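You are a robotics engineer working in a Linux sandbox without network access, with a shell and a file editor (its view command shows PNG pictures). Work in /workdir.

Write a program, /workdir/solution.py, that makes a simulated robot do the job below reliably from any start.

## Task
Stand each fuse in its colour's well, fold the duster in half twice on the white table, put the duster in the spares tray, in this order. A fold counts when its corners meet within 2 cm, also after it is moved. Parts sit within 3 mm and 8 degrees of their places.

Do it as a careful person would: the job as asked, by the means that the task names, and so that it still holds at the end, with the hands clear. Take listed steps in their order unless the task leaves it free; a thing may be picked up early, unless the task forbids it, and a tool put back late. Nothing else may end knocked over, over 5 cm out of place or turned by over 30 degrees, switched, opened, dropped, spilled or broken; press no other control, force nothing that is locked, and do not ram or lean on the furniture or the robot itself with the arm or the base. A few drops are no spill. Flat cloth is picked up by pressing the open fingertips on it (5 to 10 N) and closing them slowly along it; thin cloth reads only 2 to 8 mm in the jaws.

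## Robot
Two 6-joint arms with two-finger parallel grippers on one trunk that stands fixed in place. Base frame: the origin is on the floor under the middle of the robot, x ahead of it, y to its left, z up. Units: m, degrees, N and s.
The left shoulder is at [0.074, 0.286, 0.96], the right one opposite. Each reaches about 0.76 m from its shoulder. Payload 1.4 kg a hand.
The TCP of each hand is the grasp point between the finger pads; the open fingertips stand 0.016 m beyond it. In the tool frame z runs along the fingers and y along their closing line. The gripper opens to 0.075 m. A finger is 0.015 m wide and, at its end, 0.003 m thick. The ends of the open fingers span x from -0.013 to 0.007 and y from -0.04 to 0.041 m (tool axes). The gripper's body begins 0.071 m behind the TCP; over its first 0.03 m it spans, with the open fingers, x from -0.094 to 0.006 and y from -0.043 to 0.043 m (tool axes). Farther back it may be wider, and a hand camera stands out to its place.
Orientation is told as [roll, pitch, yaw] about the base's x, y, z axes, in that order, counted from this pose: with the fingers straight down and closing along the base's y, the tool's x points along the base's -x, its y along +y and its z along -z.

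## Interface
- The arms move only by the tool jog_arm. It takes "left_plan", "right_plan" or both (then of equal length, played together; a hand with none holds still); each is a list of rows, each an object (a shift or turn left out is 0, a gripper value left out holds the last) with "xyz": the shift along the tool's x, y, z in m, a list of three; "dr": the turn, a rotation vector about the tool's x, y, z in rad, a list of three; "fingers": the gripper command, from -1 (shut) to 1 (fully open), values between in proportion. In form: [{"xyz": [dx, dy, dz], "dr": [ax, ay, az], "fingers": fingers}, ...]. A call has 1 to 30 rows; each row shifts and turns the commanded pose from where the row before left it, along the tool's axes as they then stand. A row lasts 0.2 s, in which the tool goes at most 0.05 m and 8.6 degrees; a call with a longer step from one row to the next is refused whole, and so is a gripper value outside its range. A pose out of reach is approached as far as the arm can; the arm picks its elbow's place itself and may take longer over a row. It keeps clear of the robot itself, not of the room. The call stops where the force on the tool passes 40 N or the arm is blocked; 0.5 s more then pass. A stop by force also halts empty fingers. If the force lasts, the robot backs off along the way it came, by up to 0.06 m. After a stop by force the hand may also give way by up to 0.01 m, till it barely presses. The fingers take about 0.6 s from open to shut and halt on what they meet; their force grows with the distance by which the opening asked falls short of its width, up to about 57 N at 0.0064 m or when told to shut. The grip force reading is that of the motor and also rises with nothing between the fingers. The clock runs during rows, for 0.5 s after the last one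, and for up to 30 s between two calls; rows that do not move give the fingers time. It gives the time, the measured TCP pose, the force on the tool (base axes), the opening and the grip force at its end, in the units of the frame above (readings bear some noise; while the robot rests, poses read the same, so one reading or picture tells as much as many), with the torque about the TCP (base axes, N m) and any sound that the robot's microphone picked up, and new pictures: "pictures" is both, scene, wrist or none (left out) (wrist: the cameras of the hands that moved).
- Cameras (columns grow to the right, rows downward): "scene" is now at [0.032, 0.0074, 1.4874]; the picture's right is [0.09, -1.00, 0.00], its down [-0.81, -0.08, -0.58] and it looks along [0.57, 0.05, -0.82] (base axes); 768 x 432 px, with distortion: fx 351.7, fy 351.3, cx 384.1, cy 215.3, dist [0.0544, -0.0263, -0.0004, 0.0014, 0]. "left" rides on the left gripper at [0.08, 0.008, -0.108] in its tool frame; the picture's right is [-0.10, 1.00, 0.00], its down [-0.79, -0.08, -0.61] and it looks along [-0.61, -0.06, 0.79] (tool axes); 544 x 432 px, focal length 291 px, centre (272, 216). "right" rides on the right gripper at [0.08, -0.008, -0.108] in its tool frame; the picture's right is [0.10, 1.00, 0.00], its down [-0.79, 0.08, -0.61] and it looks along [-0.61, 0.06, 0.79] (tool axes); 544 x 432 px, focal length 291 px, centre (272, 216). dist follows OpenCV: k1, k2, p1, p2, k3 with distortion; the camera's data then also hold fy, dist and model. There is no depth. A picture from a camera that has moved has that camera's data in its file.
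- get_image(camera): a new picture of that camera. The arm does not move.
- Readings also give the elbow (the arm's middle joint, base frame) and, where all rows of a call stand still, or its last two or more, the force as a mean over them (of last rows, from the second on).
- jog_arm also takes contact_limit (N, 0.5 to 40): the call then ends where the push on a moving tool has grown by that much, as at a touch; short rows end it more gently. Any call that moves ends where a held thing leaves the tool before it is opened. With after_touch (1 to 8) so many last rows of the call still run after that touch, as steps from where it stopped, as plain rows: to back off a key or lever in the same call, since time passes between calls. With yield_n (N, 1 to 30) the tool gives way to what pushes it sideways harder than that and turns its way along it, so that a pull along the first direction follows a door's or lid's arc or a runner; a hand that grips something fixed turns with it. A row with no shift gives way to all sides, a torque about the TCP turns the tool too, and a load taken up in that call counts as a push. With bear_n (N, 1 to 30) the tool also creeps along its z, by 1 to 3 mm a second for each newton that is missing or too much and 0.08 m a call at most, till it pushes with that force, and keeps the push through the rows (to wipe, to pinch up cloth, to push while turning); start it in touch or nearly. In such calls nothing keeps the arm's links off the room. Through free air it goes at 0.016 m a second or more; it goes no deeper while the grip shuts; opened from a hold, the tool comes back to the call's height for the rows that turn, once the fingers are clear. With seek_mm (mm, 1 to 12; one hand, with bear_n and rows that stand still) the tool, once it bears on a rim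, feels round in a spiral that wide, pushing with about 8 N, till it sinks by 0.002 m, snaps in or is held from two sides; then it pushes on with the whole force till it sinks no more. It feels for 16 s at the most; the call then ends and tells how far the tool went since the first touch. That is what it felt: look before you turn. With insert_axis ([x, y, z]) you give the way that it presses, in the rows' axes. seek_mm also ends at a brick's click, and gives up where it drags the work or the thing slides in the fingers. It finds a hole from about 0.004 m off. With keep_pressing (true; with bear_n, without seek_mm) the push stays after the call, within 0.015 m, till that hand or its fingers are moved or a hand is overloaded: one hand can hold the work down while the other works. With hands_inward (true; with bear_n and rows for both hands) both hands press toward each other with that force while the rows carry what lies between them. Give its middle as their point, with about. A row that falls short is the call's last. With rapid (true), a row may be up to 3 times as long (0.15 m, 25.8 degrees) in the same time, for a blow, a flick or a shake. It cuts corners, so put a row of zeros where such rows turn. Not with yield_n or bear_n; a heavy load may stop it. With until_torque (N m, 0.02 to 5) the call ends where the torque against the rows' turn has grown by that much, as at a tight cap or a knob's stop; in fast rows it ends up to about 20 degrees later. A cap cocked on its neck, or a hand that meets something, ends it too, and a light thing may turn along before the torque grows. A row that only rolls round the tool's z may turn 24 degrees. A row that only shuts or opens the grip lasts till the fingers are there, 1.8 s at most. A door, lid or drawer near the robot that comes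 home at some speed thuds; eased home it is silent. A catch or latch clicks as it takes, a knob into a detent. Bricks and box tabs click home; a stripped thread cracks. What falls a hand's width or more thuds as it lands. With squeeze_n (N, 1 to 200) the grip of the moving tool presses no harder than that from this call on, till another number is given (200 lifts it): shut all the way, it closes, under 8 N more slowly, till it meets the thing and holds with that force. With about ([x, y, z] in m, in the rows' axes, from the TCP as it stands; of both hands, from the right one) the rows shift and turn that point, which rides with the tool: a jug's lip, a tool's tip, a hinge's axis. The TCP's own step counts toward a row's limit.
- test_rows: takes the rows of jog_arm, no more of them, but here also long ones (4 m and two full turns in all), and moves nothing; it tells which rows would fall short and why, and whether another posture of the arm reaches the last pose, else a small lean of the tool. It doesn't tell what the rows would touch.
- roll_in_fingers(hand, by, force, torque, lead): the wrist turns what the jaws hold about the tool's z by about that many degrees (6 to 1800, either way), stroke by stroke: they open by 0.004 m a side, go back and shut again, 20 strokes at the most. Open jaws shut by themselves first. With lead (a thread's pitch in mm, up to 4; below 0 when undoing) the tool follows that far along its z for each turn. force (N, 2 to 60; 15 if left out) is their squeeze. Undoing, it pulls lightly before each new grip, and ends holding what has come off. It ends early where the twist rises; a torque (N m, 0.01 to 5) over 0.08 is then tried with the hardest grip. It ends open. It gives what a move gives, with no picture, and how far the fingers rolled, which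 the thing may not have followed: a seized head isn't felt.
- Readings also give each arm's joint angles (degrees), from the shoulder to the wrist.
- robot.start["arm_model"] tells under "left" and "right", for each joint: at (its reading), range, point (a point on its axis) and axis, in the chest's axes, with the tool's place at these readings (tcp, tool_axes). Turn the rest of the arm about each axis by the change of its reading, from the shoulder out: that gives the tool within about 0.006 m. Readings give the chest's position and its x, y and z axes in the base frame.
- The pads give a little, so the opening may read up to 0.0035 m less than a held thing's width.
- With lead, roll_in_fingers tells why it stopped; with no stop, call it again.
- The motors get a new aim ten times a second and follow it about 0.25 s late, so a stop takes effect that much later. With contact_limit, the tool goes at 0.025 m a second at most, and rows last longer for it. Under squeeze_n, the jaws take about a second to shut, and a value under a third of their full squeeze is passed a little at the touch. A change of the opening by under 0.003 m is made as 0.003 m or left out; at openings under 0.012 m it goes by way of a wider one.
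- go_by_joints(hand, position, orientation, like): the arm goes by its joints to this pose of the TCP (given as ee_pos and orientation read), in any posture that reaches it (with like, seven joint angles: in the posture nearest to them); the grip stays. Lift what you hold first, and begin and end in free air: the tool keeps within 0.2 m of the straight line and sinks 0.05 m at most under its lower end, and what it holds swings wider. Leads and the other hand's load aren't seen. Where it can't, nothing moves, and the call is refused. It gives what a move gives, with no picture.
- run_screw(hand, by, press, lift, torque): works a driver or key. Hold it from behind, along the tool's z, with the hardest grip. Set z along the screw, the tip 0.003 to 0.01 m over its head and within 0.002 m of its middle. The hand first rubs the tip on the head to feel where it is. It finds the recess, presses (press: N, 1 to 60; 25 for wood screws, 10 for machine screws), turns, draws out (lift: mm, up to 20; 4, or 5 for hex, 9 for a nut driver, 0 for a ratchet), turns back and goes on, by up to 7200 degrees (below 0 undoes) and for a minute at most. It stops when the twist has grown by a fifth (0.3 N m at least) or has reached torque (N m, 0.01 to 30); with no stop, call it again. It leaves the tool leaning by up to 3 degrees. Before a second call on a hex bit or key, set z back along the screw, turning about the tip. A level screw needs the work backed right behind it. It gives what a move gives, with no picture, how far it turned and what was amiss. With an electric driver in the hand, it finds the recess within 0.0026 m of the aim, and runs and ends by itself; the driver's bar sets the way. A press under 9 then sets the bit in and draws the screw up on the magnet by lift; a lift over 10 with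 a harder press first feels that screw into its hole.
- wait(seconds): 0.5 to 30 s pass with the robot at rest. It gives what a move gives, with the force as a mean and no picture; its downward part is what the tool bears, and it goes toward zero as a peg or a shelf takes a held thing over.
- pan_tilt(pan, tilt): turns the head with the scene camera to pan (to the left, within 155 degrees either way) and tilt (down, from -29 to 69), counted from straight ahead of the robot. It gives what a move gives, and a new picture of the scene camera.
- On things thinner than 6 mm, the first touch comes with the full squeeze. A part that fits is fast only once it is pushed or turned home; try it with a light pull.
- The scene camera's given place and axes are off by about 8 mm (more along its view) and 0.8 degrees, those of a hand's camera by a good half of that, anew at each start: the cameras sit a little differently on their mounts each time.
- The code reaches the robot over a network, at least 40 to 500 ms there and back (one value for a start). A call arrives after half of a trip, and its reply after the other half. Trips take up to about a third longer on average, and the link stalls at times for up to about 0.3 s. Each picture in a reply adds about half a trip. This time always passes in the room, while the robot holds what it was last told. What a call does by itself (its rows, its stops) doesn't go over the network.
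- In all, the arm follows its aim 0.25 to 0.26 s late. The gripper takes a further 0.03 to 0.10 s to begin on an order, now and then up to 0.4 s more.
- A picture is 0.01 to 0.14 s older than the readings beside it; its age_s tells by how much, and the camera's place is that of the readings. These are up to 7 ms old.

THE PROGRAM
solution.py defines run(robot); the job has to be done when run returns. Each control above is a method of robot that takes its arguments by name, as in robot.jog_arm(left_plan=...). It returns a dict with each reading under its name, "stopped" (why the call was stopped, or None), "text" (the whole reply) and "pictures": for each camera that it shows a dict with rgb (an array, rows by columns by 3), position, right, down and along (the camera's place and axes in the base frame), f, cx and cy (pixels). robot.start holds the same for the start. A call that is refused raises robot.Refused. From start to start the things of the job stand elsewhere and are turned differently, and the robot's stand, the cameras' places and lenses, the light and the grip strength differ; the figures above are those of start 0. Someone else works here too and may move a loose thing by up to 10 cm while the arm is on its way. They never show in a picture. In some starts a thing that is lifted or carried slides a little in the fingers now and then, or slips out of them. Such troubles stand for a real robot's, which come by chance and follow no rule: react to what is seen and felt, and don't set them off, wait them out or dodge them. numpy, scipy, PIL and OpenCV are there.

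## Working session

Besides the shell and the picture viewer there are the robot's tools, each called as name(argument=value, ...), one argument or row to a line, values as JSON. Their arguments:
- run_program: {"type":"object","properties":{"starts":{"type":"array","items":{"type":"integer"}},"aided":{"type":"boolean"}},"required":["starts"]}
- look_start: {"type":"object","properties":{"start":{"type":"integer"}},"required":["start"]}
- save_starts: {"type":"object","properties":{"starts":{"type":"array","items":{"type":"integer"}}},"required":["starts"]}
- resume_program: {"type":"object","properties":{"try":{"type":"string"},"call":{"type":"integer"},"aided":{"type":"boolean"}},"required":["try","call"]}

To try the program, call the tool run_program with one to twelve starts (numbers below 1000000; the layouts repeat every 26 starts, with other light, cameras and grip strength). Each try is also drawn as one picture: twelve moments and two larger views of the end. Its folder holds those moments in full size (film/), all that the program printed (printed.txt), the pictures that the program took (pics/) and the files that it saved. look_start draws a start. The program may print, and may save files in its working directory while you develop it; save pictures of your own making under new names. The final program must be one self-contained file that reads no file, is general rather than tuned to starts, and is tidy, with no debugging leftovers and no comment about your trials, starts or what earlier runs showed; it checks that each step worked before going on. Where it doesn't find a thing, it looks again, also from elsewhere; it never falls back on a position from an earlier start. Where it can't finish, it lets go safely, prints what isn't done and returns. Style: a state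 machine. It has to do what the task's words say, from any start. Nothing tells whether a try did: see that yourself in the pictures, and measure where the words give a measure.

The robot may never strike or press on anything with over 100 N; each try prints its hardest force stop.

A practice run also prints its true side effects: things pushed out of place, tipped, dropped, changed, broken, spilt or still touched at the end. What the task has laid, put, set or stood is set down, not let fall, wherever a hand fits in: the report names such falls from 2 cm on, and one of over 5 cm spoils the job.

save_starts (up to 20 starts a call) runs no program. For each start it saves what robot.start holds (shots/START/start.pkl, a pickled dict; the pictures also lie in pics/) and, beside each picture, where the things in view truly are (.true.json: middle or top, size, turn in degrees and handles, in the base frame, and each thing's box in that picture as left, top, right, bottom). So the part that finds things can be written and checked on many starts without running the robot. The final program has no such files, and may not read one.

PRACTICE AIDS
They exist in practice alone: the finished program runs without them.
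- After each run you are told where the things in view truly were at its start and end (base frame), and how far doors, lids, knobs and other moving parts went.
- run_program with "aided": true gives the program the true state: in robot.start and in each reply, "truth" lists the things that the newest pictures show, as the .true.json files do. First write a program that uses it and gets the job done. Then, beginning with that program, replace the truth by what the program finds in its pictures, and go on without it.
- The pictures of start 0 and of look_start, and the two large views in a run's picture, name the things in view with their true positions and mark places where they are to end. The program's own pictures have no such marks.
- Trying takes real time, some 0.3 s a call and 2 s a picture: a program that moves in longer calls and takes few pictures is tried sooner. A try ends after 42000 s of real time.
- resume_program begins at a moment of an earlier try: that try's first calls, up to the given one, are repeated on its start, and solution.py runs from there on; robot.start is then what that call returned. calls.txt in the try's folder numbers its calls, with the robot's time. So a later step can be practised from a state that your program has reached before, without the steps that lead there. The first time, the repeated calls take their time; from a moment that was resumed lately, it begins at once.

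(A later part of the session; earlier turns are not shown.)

```bash
cd /workdir && cat src/f_cloth_job.py && cat dev/w1.py
```

```text
    # ------------------------------------------------------------------------ handling cloth

    def holds_cloth(self, hands=HANDS):
        return all(0.0006 < self.rig.opening(hand) < 0.016 for hand in hands)

    def close_look(self, hand, guess, height=0.0, play=0):
        """A corner of the duster as a hand's own camera places it, or None."""
        guess = Corner(at_level(guess.tip, self.felt[hand] + height), guess.bearing)
        corner = Outline(self.rig.look(hand), guess.tip, 0.12, 0.001).square_corner(guess, play)
        note('  corner', hand, corner and (np.round(1e3 * corner.tip, 1), np.round(1e3 * (corner.tip - guess.tip)), corner.bearing - guess.bearing, corner.plainness))
        return corner

    def hover(self, pinches, height=0.06):
        self.rig.travel({hand: within_reach(hand, *tips_at(*pinch.spot(Pinch.OPENING, height)))
                         for hand, pinch in pinches.items()},
                        self.level(height + 0.04), opening=Pinch.OPENING)

    def approach(self, corners, plan, height=0.0):
        """Hover over corners and see them from close by; gives the pinches planned for them."""
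        self.hover({hand: plan(hand, corner) for hand, corner in corners.items()})
        seen = {hand: self.close_look(hand, corner, height, 18) for hand, corner in corners.items()}
        return {hand: plan(hand, seen[hand]) for hand in seen} if all(seen.values()) else None

    def pinch_up(self, pinches):
        """Press the open fingertips down and close them slowly; tells whether they hold cloth."""
        rig = self.rig
        rises = rig.press({hand: pinch.spot(Pinch.OPENING) for hand, pinch in pinches.items()},
                          Pinch.FORCE)
        if rises is None:
            return False
        for hand, pinch in pinches.items():
            pinch.pin = pinch.pin + rises[hand] * UP
            self.felt[hand] = pinch.pin[2] - pinch.thickness
        widths = np.linspace(Pinch.OPENING, 0.015, 8)[1:]
        rig.move({hand: [pressing(hand, *pinch.spot(width), Pinch.FORCE) for width in [*widths, 0.004]]
                  for hand, pinch in pinches.items()}, opening=[*widths, 0], onward=True)
        for hand in pinches:
            if rig.opening(hand) > 0.009 or rig.reply[hand + '_gripper_force'] < 30:
                rig.grip([hand], 0)
        note('   closed', {h: (round(1e3 * rig.opening(h), 1), p.lean, np.round(1e3 * (rig.fingertips(h) - p.pin)))
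                           for h, p in pinches.items()})
        return self.holds_cloth(pinches)

    def lead(self, spots, **options):
        """Lead each hand's fingertips through its spots (point, axes), as near as they reach."""
        return self.rig.move({hand: [within_reach(hand, *tips_at(*spot)) for spot in way]
                              for hand, way in spots.items()}, **options)

    def sweep(self, path, yaws, step, **options):
        """Lead both hands abreast over the bench: path gives depth, half their span and height."""
        self.lead({hand: [(self.bench.point(depth, side * half, height), tool(yaws[hand]))
                          for depth, half, height in path] for hand, side in SIDE.items()}, step=step, **options)

    def let_go(self, hands=HANDS, opening=0.06):
        """Open the fingers and lift them off the cloth."""
        rig = self.rig
        rig.grip(hands, opening)
        self.lead({hand: [(rig.fingertips(hand) + rise * UP, rig.pose(hand)[1]) for rise in (0.002, 0.06)]
                   for hand in hands}, step=0.012, onward=True)

    def drop_step(self):
        """Lower whatever cloth is held onto the table and let go, to begin anew from how it lies."""
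        rig = self.rig
        low = {hand: [(at_level(rig.fingertips(hand), self.level(0.03)), rig.pose(hand)[1])]
               for hand in HANDS if self.holds_cloth([hand])}
        if low:
            self.lead(low, step=0.02)
        self.let_go()
        return self.survey_duster

    # -------------------------------------------------------------------------------- duster

    def choose_places(self):
        """Choose the bench (the middle of the near edge of the spread duster), and the place for
        the second fold (the near right corner of the strip): both near, but well on the table."""
        def on_table(point):
            return self.tray.local(point)[0] > TABLE_EDGE + 0.02

        benches = [Frame([x, y, self.tray.table], yaw) for x, y, yaw in itertools.product(
            np.arange(0.3, 0.45, 0.005), np.arange(0.18, 0.3, 0.01), range(2, 16, 2))]
        self.bench = min((bench for bench in benches if on_table(bench.point(-0.01, -0.19)) and on_table(bench.point(-0.01, 0.19)) and min(
            self.tray.clearance(bench.point(depth, -0.19)) for depth in (0, 0.18, 0.3)) > 0.05),
            key=lambda bench: bench.origin @ [1, 0.5, 0] + 0.001 * bench.yaw, default=None)
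        places = [Frame([x, y, self.tray.table], 15) for x, y in itertools.product(
            np.arange(0.385, 0.45, 0.005), np.arange(0.08, 0.15, 0.005))]
        self.place = next((place for place in places if self.tray.clearance(place.origin) > 0.2
                           and on_table(place.origin) and on_table(place.point(0, DUSTER_SIDE))), None)
        if not (self.bench and self.place):
            raise Trouble('there is no room within reach to fold the duster')
        note('bench', self.bench.origin, self.bench.yaw, self.place.origin)
        self.felt = dict.fromkeys(HANDS, self.tray.table)
        return self.survey_duster

    def survey_duster(self):
        """See from the head how the duster lies, and so whether the last step has worked."""
        self.park(['left'])
        self.park()
        view = self.rig.look('scene')
        outline = Outline(view, self.bench.point(0.2, -0.1), 0.6)
        if outline.area < 0.008:
            self.turn_head(self.attempt('find the duster', 5))
            return self.survey_duster
        self.duster, depth, width = outline.box(self.place.yaw)
        whole = abs(outline.area / (depth * width) - 1) < 0.08
        note('survey', self.duster.origin, self.duster.yaw, 'size', depth, width, outline.area / (depth * width))
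        self.corners = {hand: outline.farthest(self.duster.yaw + 135 * SIDE[hand]) for hand in HANDS}
        halved = [abs(size - DUSTER_SIDE / 2) < 0.035 for size in (depth, width)]
        long = abs(gap(*[corner.tip for corner in self.corners.values()]) - DUSTER_SIDE) < 0.025
        if self.folds == 2 and whole and all(halved):
            over_tray = Outline(view, self.tray.point(TRAY_BAY, 0.2, TRAY_HEIGHT), 0.5)
            note('   in tray', [1e3 * np.array([v.min(), v.max()]) for v in self.tray.local(over_tray.rim)])
            inside = self.tray.clearance(over_tray.rim).max() < 0.01
            return self.finish if inside else self.place_square
        if self.folds and whole and halved[0] and long:
            return self.place_strip
        self.folds = 0
        if depth > 0.28 and long:
            return self.pinch_edge
        self.corners = dict(zip(HANDS, sorted(outline.corners()[:2], key=lambda c: -c.tip[1])))
        return self.pinch_heap

    def pinch_heap(self):
        """Take the two corners that lie plainest."""
        def plan(hand, corner):
            ahead = heading(corner.tip - ARM_BASE[hand])
            return Pinch(hand, corner.inside(0.024), ahead + wrapped(corner.bearing - ahead, 90), 0)

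        self.attempt('spread the duster', 6)
        if len(self.corners) < 2:
            raise Trouble('no two corners of the duster lie free')
        self.pinches = self.approach(self.corners, plan)
        return self.spread if self.pinches and self.pinch_up(self.pinches) else self.drop_step

    def spread(self):
        """Let the duster hang from its corners, and lay it down away from the robot."""
        yaws, halfway = {}, {}
        for hand, pinch in self.pinches.items():
            swing = wrapped(self.bench.yaw + 45 * SIDE[hand] - self.corners[hand].bearing)
            yaws[hand] = np.clip(pinch.yaw + swing, -110, 125)
            halfway[hand] = (pinch.yaw + yaws[hand]) / 2
        self.lead({hand: [pinch.spot(0, 0.025)] for hand, pinch in self.pinches.items()},
                  step=0.012, onward=True)
        self.sweep([(0.16, 0.13, 0.16)], halfway, 0.03)
        if not self.holds_cloth():
            return self.drop_step
        self.sweep([(0.12, 0.15, 0.3), (0.06, 0.16, 0.39), (0, 0.16, 0.39)], yaws, 0.03)
        self.sweep(np.r_[np.linspace((0.01, 0.162, 0.35), (0.3, 0.162, 0.08), 7), [(0.32, 0.162, 0.03)]],
                   yaws, 0.022)
        self.let_go()
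        return self.survey_duster

    def pinch_edge(self):
        """Take the near corners of the spread duster."""
        def plan(hand, corner):
            return Pinch(hand, corner.inside(EDGE_PINCH[hand]), corner.bearing - 90 * SIDE[hand], SIDE[hand])

        self.attempt('make the first fold', 6)
        self.insets = dict(EDGE_INSET)
        self.pinches = self.approach(self.corners, plan)
        return self.lift_edge if self.pinches and self.pinch_up(self.pinches) else self.drop_step

    def lift_edge(self):
        yaws = {hand: self.bench.yaw + 45 * SIDE[hand] for hand in HANDS}
        self.lead({hand: [(pinch.pin + 0.025 * UP, tool(pinch.yaw, pinch.lean))]
                   for hand, pinch in self.pinches.items()}, step=0.012, onward=True)
        if not self.holds_cloth():
            return self.drop_step
        self.sweep([(0.03, 0.16, 0.15)], yaws, 0.03)
        return self.lay_half

    def lay_half(self):
        """Let the duster hang, and lay its lower half down with the free edge toward the robot."""
        yaws = {hand: self.bench.yaw + 45 * SIDE[hand] for hand in HANDS}
        self.attempt('lay the duster out', 12)
        self.sweep([(0, 0.166, 0.3), (-0.06, 0.169, 0.405)], yaws, 0.03)
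        self.sweep(np.r_[[(-0.04, 0.169, 0.38)], np.linspace((0.05, 0.169, 0.328), (0.27, 0.169, 0.11), 6)],
                   yaws, 0.022, onward=True)
        self.sweep([(0.27, 0.186, 0.11)], yaws, 0.006, onward=True)
        self.span = gap(*[self.rig.fingertips(hand) for hand in HANDS])
        self.sweep([(0.27, self.span / 2 - 0.005, 0.11)], yaws, 0.008, onward=True)
        note('taut', round(1e3 * self.span))
        return self.fold_back if self.holds_cloth() else self.drop_step

    def fold_back(self):
        """The first fold: bring the held corners back onto the free ones."""
        def spots(corners, *stages):
            """Each stage: how far round the crease (degrees), and how much slack the cloth has."""
            ways = {}
            for hand, corner in corners.items():
                crease = Frame(Frame(at_level(corner.tip, self.felt[hand]), yaw).point(
                    DUSTER_SIDE / 2, -FIRST_SHIFT - SIDE[hand] * ((DUSTER_SIDE - self.span) / 2 + SLACK)), yaw)
                radius = DUSTER_SIDE / 2 - self.insets[hand]
                ways[hand] = [(crease.point(*(radius - slack) * toward(angle)[[0, 2, 1]]),
                               tool(yaw + 45 * SIDE[hand])) for angle, slack in stages]
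            return ways

        outline = Outline(self.rig.look('scene'), self.bench.point(0.1, 0), 0.35)
        if outline.area < 0.03:
            return self.drop_step
        left, right = (outline.farthest(self.bench.yaw + 135 * SIDE[hand]).tip for hand in HANDS)
        yaw, middle = heading(left - right) - 90, (left + right) / 2
        depth, along = Frame(middle, yaw).local(outline.rim)
        crooked = np.ptp(depth[(depth < 0.06) & (np.abs(along) < 0.165)])
        note('laid', middle, yaw, gap(left, right), crooked)
        if abs(gap(left, right) - DUSTER_SIDE) > 0.035 or gap(middle, self.bench.origin) > 0.16:
            return self.drop_step
        if crooked > 0.014 and self.tries['lay the duster out'] % 4:
            return self.lay_half
        free = {hand: Corner(Frame(middle, yaw).point(0, side * DUSTER_SIDE / 2), yaw + 135 * side)
                for hand, side in SIDE.items()}
        self.lead(spots(free, (88, ARC + 0.017), (107, ARC + 0.006), (124, ARC)), step=0.016)
        seen = {}
        for stage in (150, 0.018), (159, 0.015), (146, 0.036):
            self.lead(spots(free, stage), step=0.014)
            seen = {hand: seen.get(hand) or self.close_look(hand, free[hand]) for hand in HANDS}
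            if all(seen.values()):
                break
        free = {hand: seen[hand] or free[hand] for hand in HANDS}
        self.set_down(spots(free, (167, 0.006), (172, 0.005)))
        self.duster = Frame(free['right'].tip, yaw)
        return self.check_crease

    def check_crease(self):
        """See whether the crease runs through the middle; if not, fold again with more or less play."""
        yaw, misses = self.duster.yaw, {}
        points = {hand: Frame(at_level(self.rig.fingertips(hand), self.felt[hand] + LAYER), yaw).point(0.09, -0.03 * side)
                  for hand, side in SIDE.items()}
        for hand, point in points.items():
            depth = Outline(self.rig.look(hand), point, 0.16, 0.001).across(point, yaw)
            note('   crease', hand, depth)
            if depth and abs(depth - DUSTER_SIDE / 2) > 0.0115:
                misses[hand] = depth - DUSTER_SIDE / 2
        point = at_level(0.8 * points['left'] + 0.2 * points['right'], self.level(LAYER))
        depth = Outline(self.rig.look('scene'), point, 0.2).across(point, yaw)
        note('   crease', 'scene', depth)
        if depth and depth < DUSTER_SIDE / 2 - 0.003:
            misses['left'] = depth - DUSTER_SIDE / 2
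        if misses and self.tries['lay the duster out'] % 4:
            for hand, miss in misses.items():
                self.insets[hand] -= 0.008 * np.sign(miss)
            return self.lay_half
        self.let_go(opening=FULL_OPENING)
        self.folds = 1
        return self.survey_duster

    def set_down(self, spots):
        """Lead the held cloth through its spots, and to the last of them with care."""
        self.lead({hand: way[:-1] for hand, way in spots.items()}, step=0.012, onward=True)
        self.rig.arrive({hand: within_reach(hand, *tips_at(*way[-1])) for hand, way in spots.items()},
                        passes=2)
        note('   aimed', {h: np.round(1e3 * self.rig.fingertips(h), 1) for h in spots}, peek(self, spots if self.folds else []))

    def place_strip(self):
        """Slide the strip, under a fingertip at each end, to where both hands reach its right end."""
        def plan(hand, corner):
            return Pinch(hand, corner.inside(0.05), corner.bearing - 90 * SIDE[hand], 0, 2)

        rig = self.rig
        self.attempt('make the second fold', 6)
        starts = self.approach(self.corners, plan, LAYER)
        if not starts:
            return self.survey_duster
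        span, strokes = gap(starts['left'].pin, starts['right'].pin), {}
        for hand, pinch in starts.items():
            start = pinch.pin + 0.03 * toward(pinch.yaw - 45 * SIDE[hand])
            end = at_level(self.place.point(0.065, 0.036 + span * (hand == 'left')), start[2])
            yaw = heading(start + end - 2 * ARM_BASE[hand])
            strokes[hand] = start, end, tool(yaw, max(Pinch(hand, point, yaw, 0).lean for point in (start, end)) + 6 * (hand == 'right'))
        rig.travel({hand: tips_at(start + 0.04 * UP, axes) for hand, (start, _, axes) in strokes.items()},
                   self.level(0.04), opening=0)
        rises = rig.press({hand: (start, axes) for hand, (start, _, axes) in strokes.items()}, 4)
        if rises is None:
            return self.drop_step
        rig.move({hand: [pressing(hand, end + rises[hand] * UP, axes, 4)] for hand, (_, end, axes) in strokes.items()},
                 step=0.008, onward=True)
        self.let_go(opening=0)
        return self.raise_end

    def scoop(self, way):
        """Slide the right hand's lower fingertip along the table, through spots (point, axes), and
        close on the cloth that has come to lie on it; tells whether there is any."""
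        def jaws(point, axes, opening, rise):
            return point + axes[:, 1] * (opening + 0.0046) / 2 + rise * UP, axes

        rig, wide = self.rig, 0.048
        rig.travel({'right': tips_at(*jaws(*way[0], wide, 0.04))}, self.level(0.07), opening=wide)
        rises = rig.press({'right': jaws(*way[0], wide, 0)}, 1)
        if rises is None:
            return False
        for spot in way[1:]:
            rig.move({'right': [pressing('right', *jaws(*spot, wide, rises['right']), 1)]}, step=0.006, onward=True)
            note('   slid', np.round(1e3 * (rig.fingertips('right') - jaws(*spot, wide, rises['right'])[0])), far_tip(self, jaws))
        rig.move({'right': [tips_at(*jaws(*way[-1], width, rises['right'] + 0.003)) for width in (0.032, 0.02, 0.012)]},
                 opening=[0.03, 0.014, 0], onward=True)
        rig.grip(['right'], 0)
        note('   closed', {'right': (round(1e3 * rig.opening('right'), 1), 0)}, peek(self, ['right', 'scene'][:3 - self.folds]), in_tool(self))
        return self.holds_cloth(['right'])

    def raise_end(self):
        """Pinch the strip's right end at its crease in the left hand, and raise it a little."""
        def plan(hand, corner):
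            pin = Frame(corner.tip, corner.bearing + 45).point(-CREASE_INSET, CREASE_PINCH)
            pinch = Pinch(hand, at_level(pin, self.felt[hand]), corner.bearing + 45, -1, 2)
            pinch.lean += 6
            return pinch

        place = self.place
        self.lead({'left': [(place.point(0.1, 0.3, 0.1), tool(place.yaw)), (place.point(0.19, 0.25, 0.08), tool(place.yaw))],
                   'right': [(place.point(0.02, 0, 0.11), sidelong(place.yaw + 40, 60, -70)),
                             (place.point(-0.005, -0.025, 0.07), sidelong(place.yaw + ENTRY[2], 35, -90))]})
        self.pinches = self.approach({'left': Corner(place.point(0.18, 0), place.yaw - 45)}, plan, 3 * LAYER)
        corner = self.close_look('right', Corner(place.origin, place.yaw - 135), 2 * LAYER)
        if not (corner and self.pinches and self.pinch_up(self.pinches)):
            return self.drop_step
        self.duster = Frame(at_level(corner.tip, self.felt['right']), place.yaw)
        pinch = self.pinches['left']
        self.lead({'left': [(Frame(pinch.pin, place.yaw).point(share * RAISE[0], 0, share * RAISE[1]), stance(place.yaw, pinch.lean, share * 30))
                            for share in (0.4, 1)]}, step=0.012, onward=True)
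        return self.take_corners

    def take_corners(self):
        """Run a finger of the right hand under the raised end to its two corners, and take them."""
        note('   end', self.duster.point(0.018, -0.008), far_tip(self, None, None))
        entry = self.duster.local(self.rig.fingertips('left'))[0] - ENTRY[0]
        way = (entry, -0.023, ENTRY[2]), (entry, *ENTRY[1:]), HOLD
        held = self.scoop([(self.duster.point(depth, left), sidelong(self.duster.yaw + by, 28, -90))
                           for depth, left, by in way])
        return self.fold_over if held and self.rig.opening('right') > TWO_LAYERS else self.drop_step

    def fold_over(self):
        """The second fold: lift the right end, which draws the strip along, and turn it over."""
        def spots(origins, *stages):
            """Each stage: how far left and up, and the right hand's bearing, slope and roll."""
            return {hand: [(Frame(origins[hand], yaw).point(0, left, height),
                            stance(yaw - 26, 0, 50) if hand == 'left' else sidelong(yaw + right[0], *right[1:]))
                           for left, height, right in stages] for hand in HANDS}

        def landings():
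            return {'right': at_level(end.point(*LANDING), self.felt['right'] + LAND_Z['right']),
                    'left': at_level(end.point(LANDING[0] + LAND_SPAN, LAND_LEFT), self.felt['left'] + LAND_Z['left'])}

        yaw = self.place.yaw
        grips = {hand: at_level(self.rig.fingertips(hand), self.felt[hand]) for hand in HANDS}
        self.lead(spots(grips, (-0.02, 0.05, (HOLD[2], 32, -75)), (-0.145, 0.085, (15, 35, -45)),
                        (-0.195, 0.13, (5, 35, -20)), (-0.225, 0.15, (0, 35, -10))), step=0.014, onward=True)
        outline = Outline(self.rig.look('scene'), self.place.point(0.1, 0, 0.003), 0.25)
        if outline.area < 0.012 or not self.holds_cloth():
            return self.drop_step
        end = outline.left_end(yaw)
        yaw = end.yaw
        note('   stack', end.origin, yaw, end.local(self.rig.fingertips('right')), in_tool(self))
        end = Frame(end.point(np.clip(end.local(self.rig.fingertips('right'))[0] - LANDING[0], -0.014, -0.002), 0), yaw)
        self.lead(spots(landings(), (-0.12, 0.12, (-4, 38, 30)), (-0.055, 0.075, (-6, 38, 60))), step=0.014, onward=True)
        point = at_level(end.point(0.04, -0.04), self.felt['right'] + 2 * LAYER)
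        near = Outline(self.rig.look('right'), point, 0.12, 0.001).border(point, yaw + 180)
        note('   near', None if near is None else end.local(near), peek(self, ['scene']))
        if near is not None:
            end = Frame(end.point(np.clip(end.local(near)[0], -0.015, 0.015), 0), yaw)
        self.set_down(spots(landings(), (-0.03, 0.045, (-6, 38, 60)), (-0.006, 0.014, LAND_POSE), (0, 0, LAND_POSE)))
        note('   landed', in_tool(self))
        self.slip_out('left', yaw + 90, 0.026)
        self.lead({'left': [(self.rig.fingertips('left') + 0.1 * toward(yaw + 80) + 0.02 * UP, stance(yaw - 10, 15, 45))]})
        note('   alone', in_tool(self))
        self.slip_out('right', yaw + SLIP, 0.016, np.radians(20) * UP)
        self.folds = 2
        return self.survey_duster

    def slip_out(self, hand, bearing, opening, swing=np.zeros(3), climb=0.15):
        """Open a hand a little, and draw its lower finger out from under the cloth."""
        rig = self.rig
        tips, axes = rig.fingertips(hand), rig.pose(hand)[1]
        rig.grip([hand], opening)
        self.lead({hand: [(tips + by * toward(bearing) + rise * UP, turn(by / 0.055 * swing) @ axes)
                          for by, rise in ((0.025, 0.015 * climb), (0.042, 0.045 * climb), (0.055, 0.06))]},
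                  step=0.008, onward=True)
        note('   released', peek(self, [hand]))

    def place_square(self):
        """Slide the folded duster into line with the bay, under the left fingertips, which stay on it."""
        rig, tray = self.rig, self.tray
        self.attempt('put the duster in the tray', 5)
        goal = Frame(tray.point(TRAY_BAY - 0.11, TRAY_HALF_WIDTH + 0.18), tray.yaw)
        start, end = (Pinch('left', at_level(frame.point(*SQUARE_PIN), self.felt['left']), frame.yaw - 30, 0, 4)
                      for frame in (self.duster, goal))
        start.lean = end.lean = max(start.lean, end.lean) + 4
        self.hover({'left': start}, 0.03)
        rises = rig.press({'left': start.spot(Pinch.OPENING)}, 4)
        if rises is None:
            return self.drop_step
        rig.move({'left': [pressing('left', *end.spot(Pinch.OPENING, rises['left']), 4)]}, step=0.012, onward=True)
        self.duster = goal
        return self.take_square

    def take_square(self):
        """Take the folded duster by its right edge, which is the second crease."""
        lookout = self.duster.point(-0.005, -0.025, 0.07)
        self.rig.travel({'right': tips_at(lookout, self.from_the_right([lookout], 35))}, self.level(0.12), opening=0)
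        corner = self.close_look('right', Corner(self.duster.origin, self.duster.yaw - 135), 3 * LAYER, 6)
        if not corner:
            return self.drop_step
        square = Frame(at_level(corner.tip, self.felt['right']), (corner.bearing + 135 + self.duster.yaw) / 2)
        way = [square.point(*spot) for spot in SQUARE_WAY]
        axes = self.from_the_right([point + rise * UP for point in way for rise in (0.02, 0.07)], SCOOP_SLOPE)
        if not self.scoop([(point, axes) for point in way]):
            return self.drop_step
        self.let_go(['left'], Pinch.OPENING)
        self.park(['left'])
        return self.stow

    def from_the_right(self, points, slope):
        """Upright-closing axes that point as far to the left as lets the right hand reach points."""
        for by in range(60, 0, -5):
            axes = sidelong(self.tray.yaw + by, slope, -90)
            if all(reachable('right', *tips_at(point, axes), elbow=30) for point in points):
                break
        note('   by', by)
        return axes

    def stow(self):
        """Draw the duster along the table, over the tray's rim and into its bay."""
        def point(left, height):
            along = np.interp(left, (0.15, first), (TRAY_BAY, depth))
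            return at_level(self.tray.point(along, left), self.felt['right'] + height)

        depth, first = self.tray.local(self.rig.fingertips('right'))
        way = [point(*stage) for stage in ((first - 0.02, 0.03), (0.17, 0.065), (0.1, 0.065), (0, 0.05), (-0.035, 0.04))]
        axes = self.from_the_right(way + [point(-0.08, 0.026)], 38)
        self.lead({'right': [(stage, axes) for stage in way]}, step=0.01, onward=True)
        outline = Outline(self.rig.look('scene'), self.tray.point(TRAY_BAY, 0, 0.02), 0.3)
        if not self.holds_cloth(['right']) or outline.area < 0.008:
            return self.drop_step
        tips, (depths, lefts) = self.tray.local(self.rig.fingertips('right')), self.tray.local(outline.rim)
        end = self.tray.point(tips[0] + np.clip(TRAY_BAY - (depths.min() + depths.max()) / 2, -0.03, 0.03),
                              np.clip(tips[1] + 0.094 - lefts.max(), -0.085, -0.045))
        note('   last', tips, self.tray.local(end), outline.box(self.tray.yaw)[0].yaw - self.tray.yaw)
        self.set_down({'right': [(at_level(end, self.felt['right'] + height), axes) for height in (0.034, 0.026)]})
        back = heading(axes @ WRIST_IN_TOOL)
        self.slip_out('right', back, 0.02, np.radians(24) * toward(back - 90), 0.5)
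        return self.survey_duster

    def finish(self):
        self.to_do.clear()
def survey_fuses(self): return self.choose_places
Job.survey_fuses = survey_fuses
def pinch_heap(self, old=Job.pinch_heap): return old(self) if self.tries['spread the duster'] < 3 and not self.tries['make the second fold'] else None
Job.pinch_heap = pinch_heap
def place_strip(self, old=Job.place_strip): return old(self) if self.tries['make the second fold'] < 2 else None
Job.place_strip = place_strip
def place_square(self, old=Job.place_square): return old(self) if self.tries['put the duster in the tray'] < 2 and self.tray.clearance(self.duster.origin) > 0 else None
Job.place_square = place_square
TABLE = [dict(), dict(SQUARE_WAY=((0.092, -0.022), (0.092, 0.036)))]
def drop_step(self, old=Job.drop_step): return old(self) if self.folds < 2 else None
Job.drop_step = drop_step
```

```bash
cd /workdir && cat src/c_rig.py src/d_cloth_vision.py
```

```text
# ------------------------------------------------------------------------------------ the robot

class ArmModel:
    """Where a hand and its camera truly are, given what the motors read.

    The errors are the six joints' offsets, and the camera's shift and turn on its mount."""
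    SPREAD = np.array([0.012] * 3 + [0.03, 0.03, 0.035] + [0.004] * 3 + [0.006] * 3)
    SAG = np.array([0, 0.018, 0.022, 0.03, 0, 0])     # rad per kg m of load on a joint

    def __init__(self, hand, errors=np.zeros(12)):
        self.hand, self.errors = hand, errors

    def levers(self, position, axes):
        """What each joint's turn does to the tool, and how far each joint sags."""
        _, joints, points = posture(self.hand, position, axes)
        masses = ((0.9, points[2], 2), (0.7, points[3], 3), (0.9, points[4] + 0.06 * axes[:, 2], 6))
        load = sum(mass * (np.cross(place - points, -UP) * joints).sum(1) * (np.arange(6) < after)
                   for mass, place, after in masses)
        return np.cross(joints, position - points), joints, self.SAG * load

    def correction(self, levers):
        shifts, turns, sag = levers
        return (self.errors[:6] + sag) @ shifts, (self.errors[:6] + sag) @ turns

    def true_pose(self, position, axes):
        shift, rotation = self.correction(self.levers(position, axes))
        return position + shift, turn(rotation) @ axes

    def reading_for(self, position, axes):
        reading = position, axes
        for _ in range(2):
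            shift, rotation = self.correction(self.levers(*reading))
            reading = position - shift, turn(-rotation) @ axes
        return reading

    def mounted(self, view, axes):
        return view.moved(axes @ self.errors[6:9], axes @ self.errors[9:])

    def true_view(self, view, position, axes, levers=None):
        levers = self.levers(position, axes) if levers is None else levers
        return self.mounted(view, axes).moved(*self.correction(levers), position)


def calibrate(shots, tips, scene, tray):
    """Fit both arms' errors, the scene camera's and the tray's place to views of the rings.

    shots: (hand, view, TCP as read, axes as read, rings); tips: for each hand, one of its shots
    with the pixels of its open fingertips; scene: (view, rings). Gives the arms' models, the
    scene camera's errors, the tray, and the misfit that is left in the worst view, in pixels."""
    spread = np.concatenate([ArmModel.SPREAD, ArmModel.SPREAD, [0.008] * 3, [0.012] * 3,
                             [0.1, 0.1, 0.1, 10]])
    levers = [ArmModel(hand).levers(position, axes) for hand, _, position, axes, _ in shots]

    def unpack(x):
        return ({'left': ArmModel('left', x[:12]), 'right': ArmModel('right', x[12:24])}, x[24:30],
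                Tray(tray.origin + x[30:33], tray.yaw + x[33], tray.order))

    def misfits(x):
        models, head, placed = unpack(x)
        parts = [ring_misfit(models[hand].true_view(view, position, axes, lever), rings, placed)
                 for (hand, view, position, axes, rings), lever in zip(shots, levers)]
        parts.append(ring_misfit(scene[0].moved(head[:3], head[3:]), scene[1], placed))
        for hand, (view, position, axes, pixels) in tips.items():
            seen = models[hand].mounted(view, axes).project(position + OPEN_APEXES @ axes.T)
            parts.append(3 * (seen - pixels).ravel())
        return parts

    x = np.zeros(len(spread))
    for scale, rounds in ((100, 3), (8, 2), (1.5, 4)):
        x = robust_fit(lambda x: np.concatenate([*misfits(x), x / spread]), x, spread, scale, rounds)
    return *unpack(x), max(np.abs(part).mean() for part in misfits(x)[:len(shots)])


class Rig:
    """The robot, moved and read in the calibrated frame.

    Friction holds each joint back from its command by up to its play. The rig keeps count of this
    slack and takes it up wherever a joint has to turn round."""
    PLAY = np.radians([0.2, 0.75, 0.58, 0.6, 0.35, 0.35])

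    def __init__(self, robot):
        self.robot, self.reply = robot, robot.start
        self.models = {hand: ArmModel(hand) for hand in HANDS}
        self.head_errors = np.zeros(6)
        self.aim = {hand: (self.reading(hand), np.zeros(6)) for hand in HANDS}

    def reading(self, hand):
        return np.array(self.reply[hand + '_ee_pos']), axes_of(*self.reply[hand + '_orientation'])

    def pose(self, hand):
        return self.models[hand].true_pose(*self.reading(hand))

    def fingertips(self, hand):
        position, axes = self.pose(hand)
        return position + axes @ FINGERTIPS

    def opening(self, hand):
        return self.reply[hand + '_grip_width']

    def picture(self, camera):
        """A new picture, with the camera's place as the robot tells it."""
        reply = self.robot.get_image(camera=camera)
        self.reply = {**self.reply, **reply}
        return View(reply['pictures'][camera])

    def look(self, camera):
        view = self.picture(camera)
        if camera == 'scene':
            return view.moved(self.head_errors[:3], self.head_errors[3:])
        return self.models[camera].true_view(view, *self.reading(camera))

    def jog(self, plans, **options):
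        """Play rows; tells whether all of them ran."""
        for first in range(0, len(next(iter(plans.values()))), 30):
            rows = {hand + '_plan': plan[first:first + 30] for hand, plan in plans.items()}
            self.reply = self.robot.jog_arm(**rows, **options)
            cut = bool(self.reply['stopped']) or 'out of reach' in self.reply['text']
            if cut or 'bear_n' in options:
                self.aim.update({hand: (self.reading(hand), np.zeros(6)) for hand in plans})
            if cut:
                return False
        return True

    def rows(self, hand, poses):
        """The rows that lead a hand through poses (as read), from the first of them on."""
        angles = np.radians([posture(hand, *pose)[0] for pose in poses])
        aim, slack = self.aim[hand]
        slack = np.clip(slack + np.radians(posture(hand, *aim)[0]) - angles[0], -self.PLAY, self.PLAY)
        rows, sent = [], None
        for pose, change in zip(poses, np.diff(angles, axis=0, prepend=angles[:1])):
            slack = np.clip(slack + np.clip(8 * change, -self.PLAY, self.PLAY), -self.PLAY, self.PLAY)
            command = jointed(hand, *pose, slack)
            if sent:
                rows.append({'xyz': ((command[0] - sent[0]) @ sent[1]).tolist(),
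                             'dr': (turn_between(sent[1], command[1]) @ sent[1]).tolist()})
            sent = command
        self.aim[hand] = poses[-1], slack
        return rows

    def move(self, routes, step=0.034, opening=None, onward=False, **options):
        """Lead hands through poses, leg by leg together; tells whether they got through.

        A move starts from where a hand is, which takes out what it missed by; or, onward, from
        where it was last sent, which keeps the pull or push that it has. The jaws take on an
        opening at the start, or one for each leg."""
        paths = {hand: [self.aim[hand][0] if onward else self.reading(hand)] for hand in routes}
        first_rows = [0]
        for leg in zip(*routes.values()):
            ways = {}
            for hand, pose in zip(routes, leg):
                start, goal = paths[hand][-1], self.models[hand].reading_for(*pose)
                ways[hand] = start, goal[0] - start[0], turn_between(start[1], goal[1])
            count = 1 + int(max(max(np.linalg.norm(shift) / step, np.linalg.norm(rotation) / 0.11)
                                for _, shift, rotation in ways.values()))
            first_rows.append(first_rows[-1] + count)
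            for hand, (start, shift, rotation) in ways.items():
                paths[hand] += [(start[0] + share * shift, turn(share * rotation) @ start[1])
                                for share in np.arange(1, count + 1) / count]
        plans = {hand: self.rows(hand, path) for hand, path in paths.items()}
        if opening is not None:
            for plan in plans.values():
                for row, width in zip(first_rows, np.atleast_1d(opening)):
                    plan[row]['fingers'] = fingers(width)
        return self.jog(plans, **options)

    def shift(self, hand, by, **options):
        position, axes = self.pose(hand)
        return self.move({hand: [(position + by, axes)]}, **options)

    def arrive(self, goals, within=0.002, passes=3):
        """Lower hands onto poses; tells whether they are now that near.

        Every joint comes from the side that it would go on from, so that a hand stays true
        further down. A hand that misses comes again, with the miss taken off."""
        for _ in range(passes):
            routes = {}
            for hand, goal in goals.items():
                shifts, turns, _ = self.models[hand].levers(*goal)
                rates = np.linalg.solve(np.hstack([shifts, turns]).T, [*-UP, 0, 0, 0])
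                routes[hand] = [jointed(hand, *goal, np.where(rates < -0.1, 2, -2) * self.PLAY), goal]
            if not self.move(routes, step=0.006):
                return False
            misses = {hand: self.pose(hand)[0] - goal[0] for hand, goal in goals.items()}
            note('   arrive', {hand: 1e3 * miss for hand, miss in misses.items()},
                 [np.degrees(turn_between(self.pose(h)[1], goals[h][1])).round(1) for h in goals])
            goals = {hand: goal for hand, goal in goals.items()
                     if np.linalg.norm(misses[hand] * [1, 1, 0.4]) > within
                     or np.linalg.norm(turn_between(self.pose(hand)[1], goal[1])) > 0.02}
            if not goals:
                return True
        return False

    def route(self, hand, position, axes, level):
        """Poses that lead up to a level, across, and down to a pose, all within reach."""
        start, first = self.pose(hand)
        rotation = turn_between(first, axes)
        count = 1 + int(max(gap(start, position) / 0.06, np.linalg.norm(rotation) / 0.3))
        way = []
        for share in np.linspace(0, 1, count + 1):
            point = start + share * (position - start)
            way.append(within_reach(hand, at_level(point, max(point[2], level)),
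                                    turn(share * rotation) @ first))
        if start[2] > level - 0.01:
            way.pop(0)
        if position[2] >= level:
            way.pop()
        return way + [(position, axes)]

    def travel(self, goals, level, **options):
        """Take hands to poses through free air, no lower on the way than a level."""
        routes = {hand: self.route(hand, *goal, level) for hand, goal in goals.items()}
        legs = max(len(route) for route in routes.values())
        return self.move({hand: route + route[-1:] * (legs - len(route))
                          for hand, route in routes.items()}, **options)

    def press(self, spots, force):
        """Press fingertips on spots (point, axes); gives how much higher they rest, or None."""
        above = {hand: tips_at(point + 0.016 * UP, axes) for hand, (point, axes) in spots.items()}
        self.move({hand: [pose] for hand, pose in above.items()}, step=0.02)
        self.arrive(above, passes=2)
        if any(np.linalg.norm((self.pose(hand)[0] - above[hand][0]) * [1, 1, 0.5]) > 0.01
               for hand in spots):
            return None
        rises = dict.fromkeys(spots, 0.0)
        for _ in range(3):
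            self.move({hand: [pressing(hand, point + rises[hand] * UP, axes, force)]
                       for hand, (point, axes) in spots.items()}, step=0.006, onward=True)
            before, rises = rises, {hand: self.fingertips(hand)[2] - spots[hand][0][2] for hand in spots}
            note('   pressed', {h: (np.round(1e3 * (self.fingertips(h) - spots[h][0]), 1),
                                    self.reply[h + '_wrist_force'][2]) for h in spots})
            if all(abs(rises[hand] - before[hand]) < 0.003 for hand in spots):
                break
        return rises

    def grip(self, hands, opening, **options):
        self.jog({hand: [{'fingers': fingers(opening)}] for hand in hands}, **options)


def jointed(hand, position, axes, changes):
    """A pose after small changes (rad) of the joints."""
    _, joints, points = posture(hand, position, axes)
    return position + changes @ np.cross(joints, position - points), turn(changes @ joints) @ axes


def pressing(hand, point, axes, force):
    """The pose to ask for, so that the soft joints press the fingertips straight down on a point."""
    position, _ = tips_at(point, axes)
    _, joints, points = posture(hand, position, axes)
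    torques = np.cross(joints, point - points) @ (-force * UP)
    return jointed(hand, position, axes, torques / JOINT_STIFFNESS)


def fingers(opening):
    return float(np.clip(2 * opening / FULL_OPENING - 1, -1, 1))


def within_reach(hand, position, axes):
    """This pose, or else the nearest one within reach that is leaned outward or lies higher."""
    side = np.cross(unit(flat(position - ARM_BASE[hand])), UP)
    options = sorted(itertools.product(range(0, 61, 4), (0, 0.02, 0.04, 0.06, 0.08)),
                     key=lambda option: option[0] + 300 * option[1])
    for lean, rise in options:
        pose = position + rise * UP, turn(np.radians(lean) * side) @ axes
        if reachable(hand, *pose, elbow=30):
            return pose
    return position, axes


def viewpoint(hand, target, axes, distance, lowest, slant=17):
    """A pose, near these axes, whose camera sees a target at a slant (degrees) to the fingers."""
    sight = CAMERA_IN_TOOL + distance * toward(90 + slant)[[0, 2, 1]]
    side = np.cross(unit(flat(target - ARM_BASE[hand])), UP)
    for lean in sorted(range(-12, 70, 3), key=abs):
        leaned = turn(np.radians(lean) * side) @ axes
        position = target - leaned @ sight
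        position[2] = max(position[2], lowest)
        if reachable(hand, position, leaned):
            return position, leaned
    return None




# ------------------------------------------------------------------------------------ the duster

class Corner:
    """A square corner of the duster's outline: its tip, the way that it points, and how plain it is."""

    def __init__(self, tip, bearing, plainness=1.0):
        self.tip, self.bearing, self.plainness = np.asarray(tip, float), float(bearing), plainness

    def inside(self, depth):
        return self.tip - depth * toward(self.bearing)


class Outline:
    """The duster as one picture shows it, laid onto a level plane."""

    def __init__(self, view, middle, half=0.45, cell=0.0015):
        self.plan = Plan(middle, half, cell)
        self.rgb, self.seen = view.sample(self.plan.points), view.shows(self.plan.points, 2)
        red, green, blue = np.moveaxis(view.rgb.astype(np.float32), 2, 0)
        orange = ndimage.binary_dilation(colour_masks(view.rgb)['orange'] & (blue < 0.7 * red))
        warmth = view.sample(self.plan.points, (red - blue) * orange) * self.seen
        plain = cv2.dilate(warmth, np.ones((7, 7), np.uint8))
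        labels, count = ndimage.label((warmth > 0.5 * plain) & (warmth > 25))
        sizes = np.bincount(labels.ravel(), minlength=2)[1:]
        self.mask = ndimage.binary_fill_holes(labels == 1 + sizes.argmax())
        self.area = self.mask.sum() * cell ** 2
        rims = cv2.findContours(self.mask.astype(np.uint8), cv2.RETR_EXTERNAL, cv2.CHAIN_APPROX_NONE)[0]
        cells = rims[0][:, 0] if rims else np.zeros((0, 2), int)
        self.rim = self.plan.point(cells)
        self.edge = self.rim[ndimage.binary_erosion(self.seen, iterations=3)[cells[:, 1], cells[:, 0]]]

    def corners(self, side=0.03):
        """The places where two straight edges of this length meet squarely, the plainest first."""
        count, found = int(side / self.plan.cell), []
        if len(self.rim) < 6 * count:
            return found
        before, after = np.roll(self.rim, count, 0) - self.rim, np.roll(self.rim, -count, 0) - self.rim
        bend = np.arctan2(np.cross(before, after)[:, 2], (before * after).sum(1)) % (2 * np.pi)
        for index in np.nonzero((bend == ndimage.minimum_filter1d(bend, count, mode='wrap'))
                                & (bend < 2.2))[0]:
            lines = []
            for way in (-1, 1):
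                points = self.rim[(index + way * np.arange(3, count + 1)) % len(self.rim), :2]
                _, spread, axes = np.linalg.svd(points - points.mean(0), full_matrices=False)
                along = axes[0] * np.sign(axes[0] @ (points[-1] - points[0]))
                lines.append((points.mean(0), along, spread[1] / np.sqrt(len(points))))
            (first, one, rough), (second, other, rougher) = lines
            angle = np.degrees(np.arccos(np.clip(one @ other, -1, 1)))
            if abs(angle - 90) < 35:
                tip = first + one * np.linalg.solve(np.array([one, -other]).T, second - first)[0]
                tip = at_level(tip, self.rim[0, 2])
                misfit = np.array([(angle - 90) / 20, rough / 0.0012, rougher / 0.0012,
                                   gap(tip, self.rim[index]) / 0.006])
                found.append(Corner(tip, heading(-one - other), np.exp(-0.5 * misfit @ misfit)))
        return sorted(found, key=lambda corner: -corner.plainness)

    def square_corner(self, guess, play=0):
        """The corner near a guess and turned from it by no more than play (degrees), or None."""
        fits = [self.fitted(Corner(guess.tip, guess.bearing + by)) for by in range(-play, play + 1, 3)]
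        return max(filter(None, fits), default=None,
                   key=lambda corner: corner.plainness - 0.005 * abs(corner.bearing - guess.bearing))

    def fitted(self, guess, reach=0.045):
        """The corner near a guess, as its two edges place it, even if its tip is bent; or None."""
        rim = self.edge[np.linalg.norm(flat(self.edge - guess.tip), axis=1) < reach]
        if len(rim) < 20:
            return None
        tip = rim[np.argmax(rim @ toward(guess.bearing))]
        normals, scatters, lengths = (toward(guess.bearing + 45), toward(guess.bearing - 45)), [], []
        for _ in range(2):
            for normal, along in (normals, normals[::-1]):
                out, back = (self.edge - tip) @ normal, (tip - self.edge) @ along
                edge = out[(back > 0.008) & (back < 0.032) & (np.abs(out) < 0.014)]
                if len(edge) < 0.012 / self.plan.cell:
                    return None
                shift = np.median(edge)
                tip = tip + shift * normal
                scatters.append(np.median(np.abs(edge - shift)))
                lengths.append(np.exp(-((out - shift)[(back > 0) & (back < 0.07)] / 0.003) ** 2).sum())
        plainness = sum(lengths[2:]) * self.plan.cell / 0.14
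        return Corner(tip, guess.bearing, plainness) if max(scatters[2:]) < 0.003 else None

    def farthest(self, bearing):
        return Corner(self.rim[np.argmax(self.rim @ toward(bearing))], bearing)

    def border(self, point, bearing):
        """Where the cloth ends, going from a point on it along a bearing; None if that isn't seen."""
        way = Frame(point, bearing)
        depth, left = way.local(self.edge)
        ahead = depth[(np.abs(left) < 0.015) & (depth > 0)]
        return way.point(np.median(ahead), 0) if len(ahead) else None

    def across(self, point, bearing):
        """How long the cloth is along a bearing, through a point on it; None if that isn't seen."""
        ends = [self.border(point, bearing + by) for by in (0, 180)]
        return None if any(end is None for end in ends) else gap(*ends)

    def left_end(self, yaw):
        """The near left corner of a strip that is turned near to a yaw, as its edges place it."""
        tip = Frame(self.farthest(yaw + 135).tip, yaw)
        points = [self.border(tip.point(depth, left), yaw + by) for depth, left, by in (
            (0.045, -0.04, 90), (0.15, -0.04, 90), (0.04, -0.11, 180), (0.04, -0.03, 180))]
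        if any(point is None for point in points):
            return tip
        yaw = (heading(points[1] - points[0]) + heading(points[3] - points[2]) - 90) / 2
        end = Frame((points[0] + points[1]) / 2, yaw)
        return Frame(end.point(end.local(points[3])[0], 0), yaw)

    def box(self, yaw):
        """The rectangle that fits, turned near to a yaw: its near right corner, depth and width."""
        yaw += wrapped(cv2.minAreaRect(self.rim[:, :2].astype(np.float32))[2] - yaw, 90)
        middle = Frame(self.plan.points[self.mask].mean(0), yaw)
        local = middle.local(self.rim)
        (near, far), (right, left) = [
            [np.median(out[(way * out > 0) & (np.abs(along) <= 0.7 * np.abs(along).max())])
             for way in (-1, 1)] for out, along in (local, local[::-1])]
        return Frame(middle.point(near, right), yaw), far - near, left - right


class Pinch:
    """A way of taking flat cloth: one fingertip pins it down while the outer one sweeps in to it.

    outer is 1 for the finger on the hand's left, -1 for the other, and 0 if both are to sweep."""
    OPENING, FORCE = 0.052, 7

    def __init__(self, hand, pin, yaw, outer, layers=1):
        self.thickness = layers * PRESSED_LAYER
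        self.pin, self.yaw, self.outer = pin + self.thickness * UP, yaw, outer
        for self.lean in range(0, 51, 2):
            spots = self.spot(self.OPENING), self.spot(self.OPENING, 0.025), self.spot(0.02)
            if all(reachable(hand, *tips_at(*spot), elbow=30) for spot in spots):
                break

    def spot(self, opening, rise=0.0):
        """The point between the fingertips, and axes tilted to keep the outer one on the table."""
        span = opening + 0.0046
        tilt = min(np.degrees((self.thickness + 0.00125) / span) - 1, 11)
        axes = stance(self.yaw, self.lean, self.outer * tilt)
        return self.pin + self.outer * axes[:, 1] * span / 2 + rise * UP, axes
```

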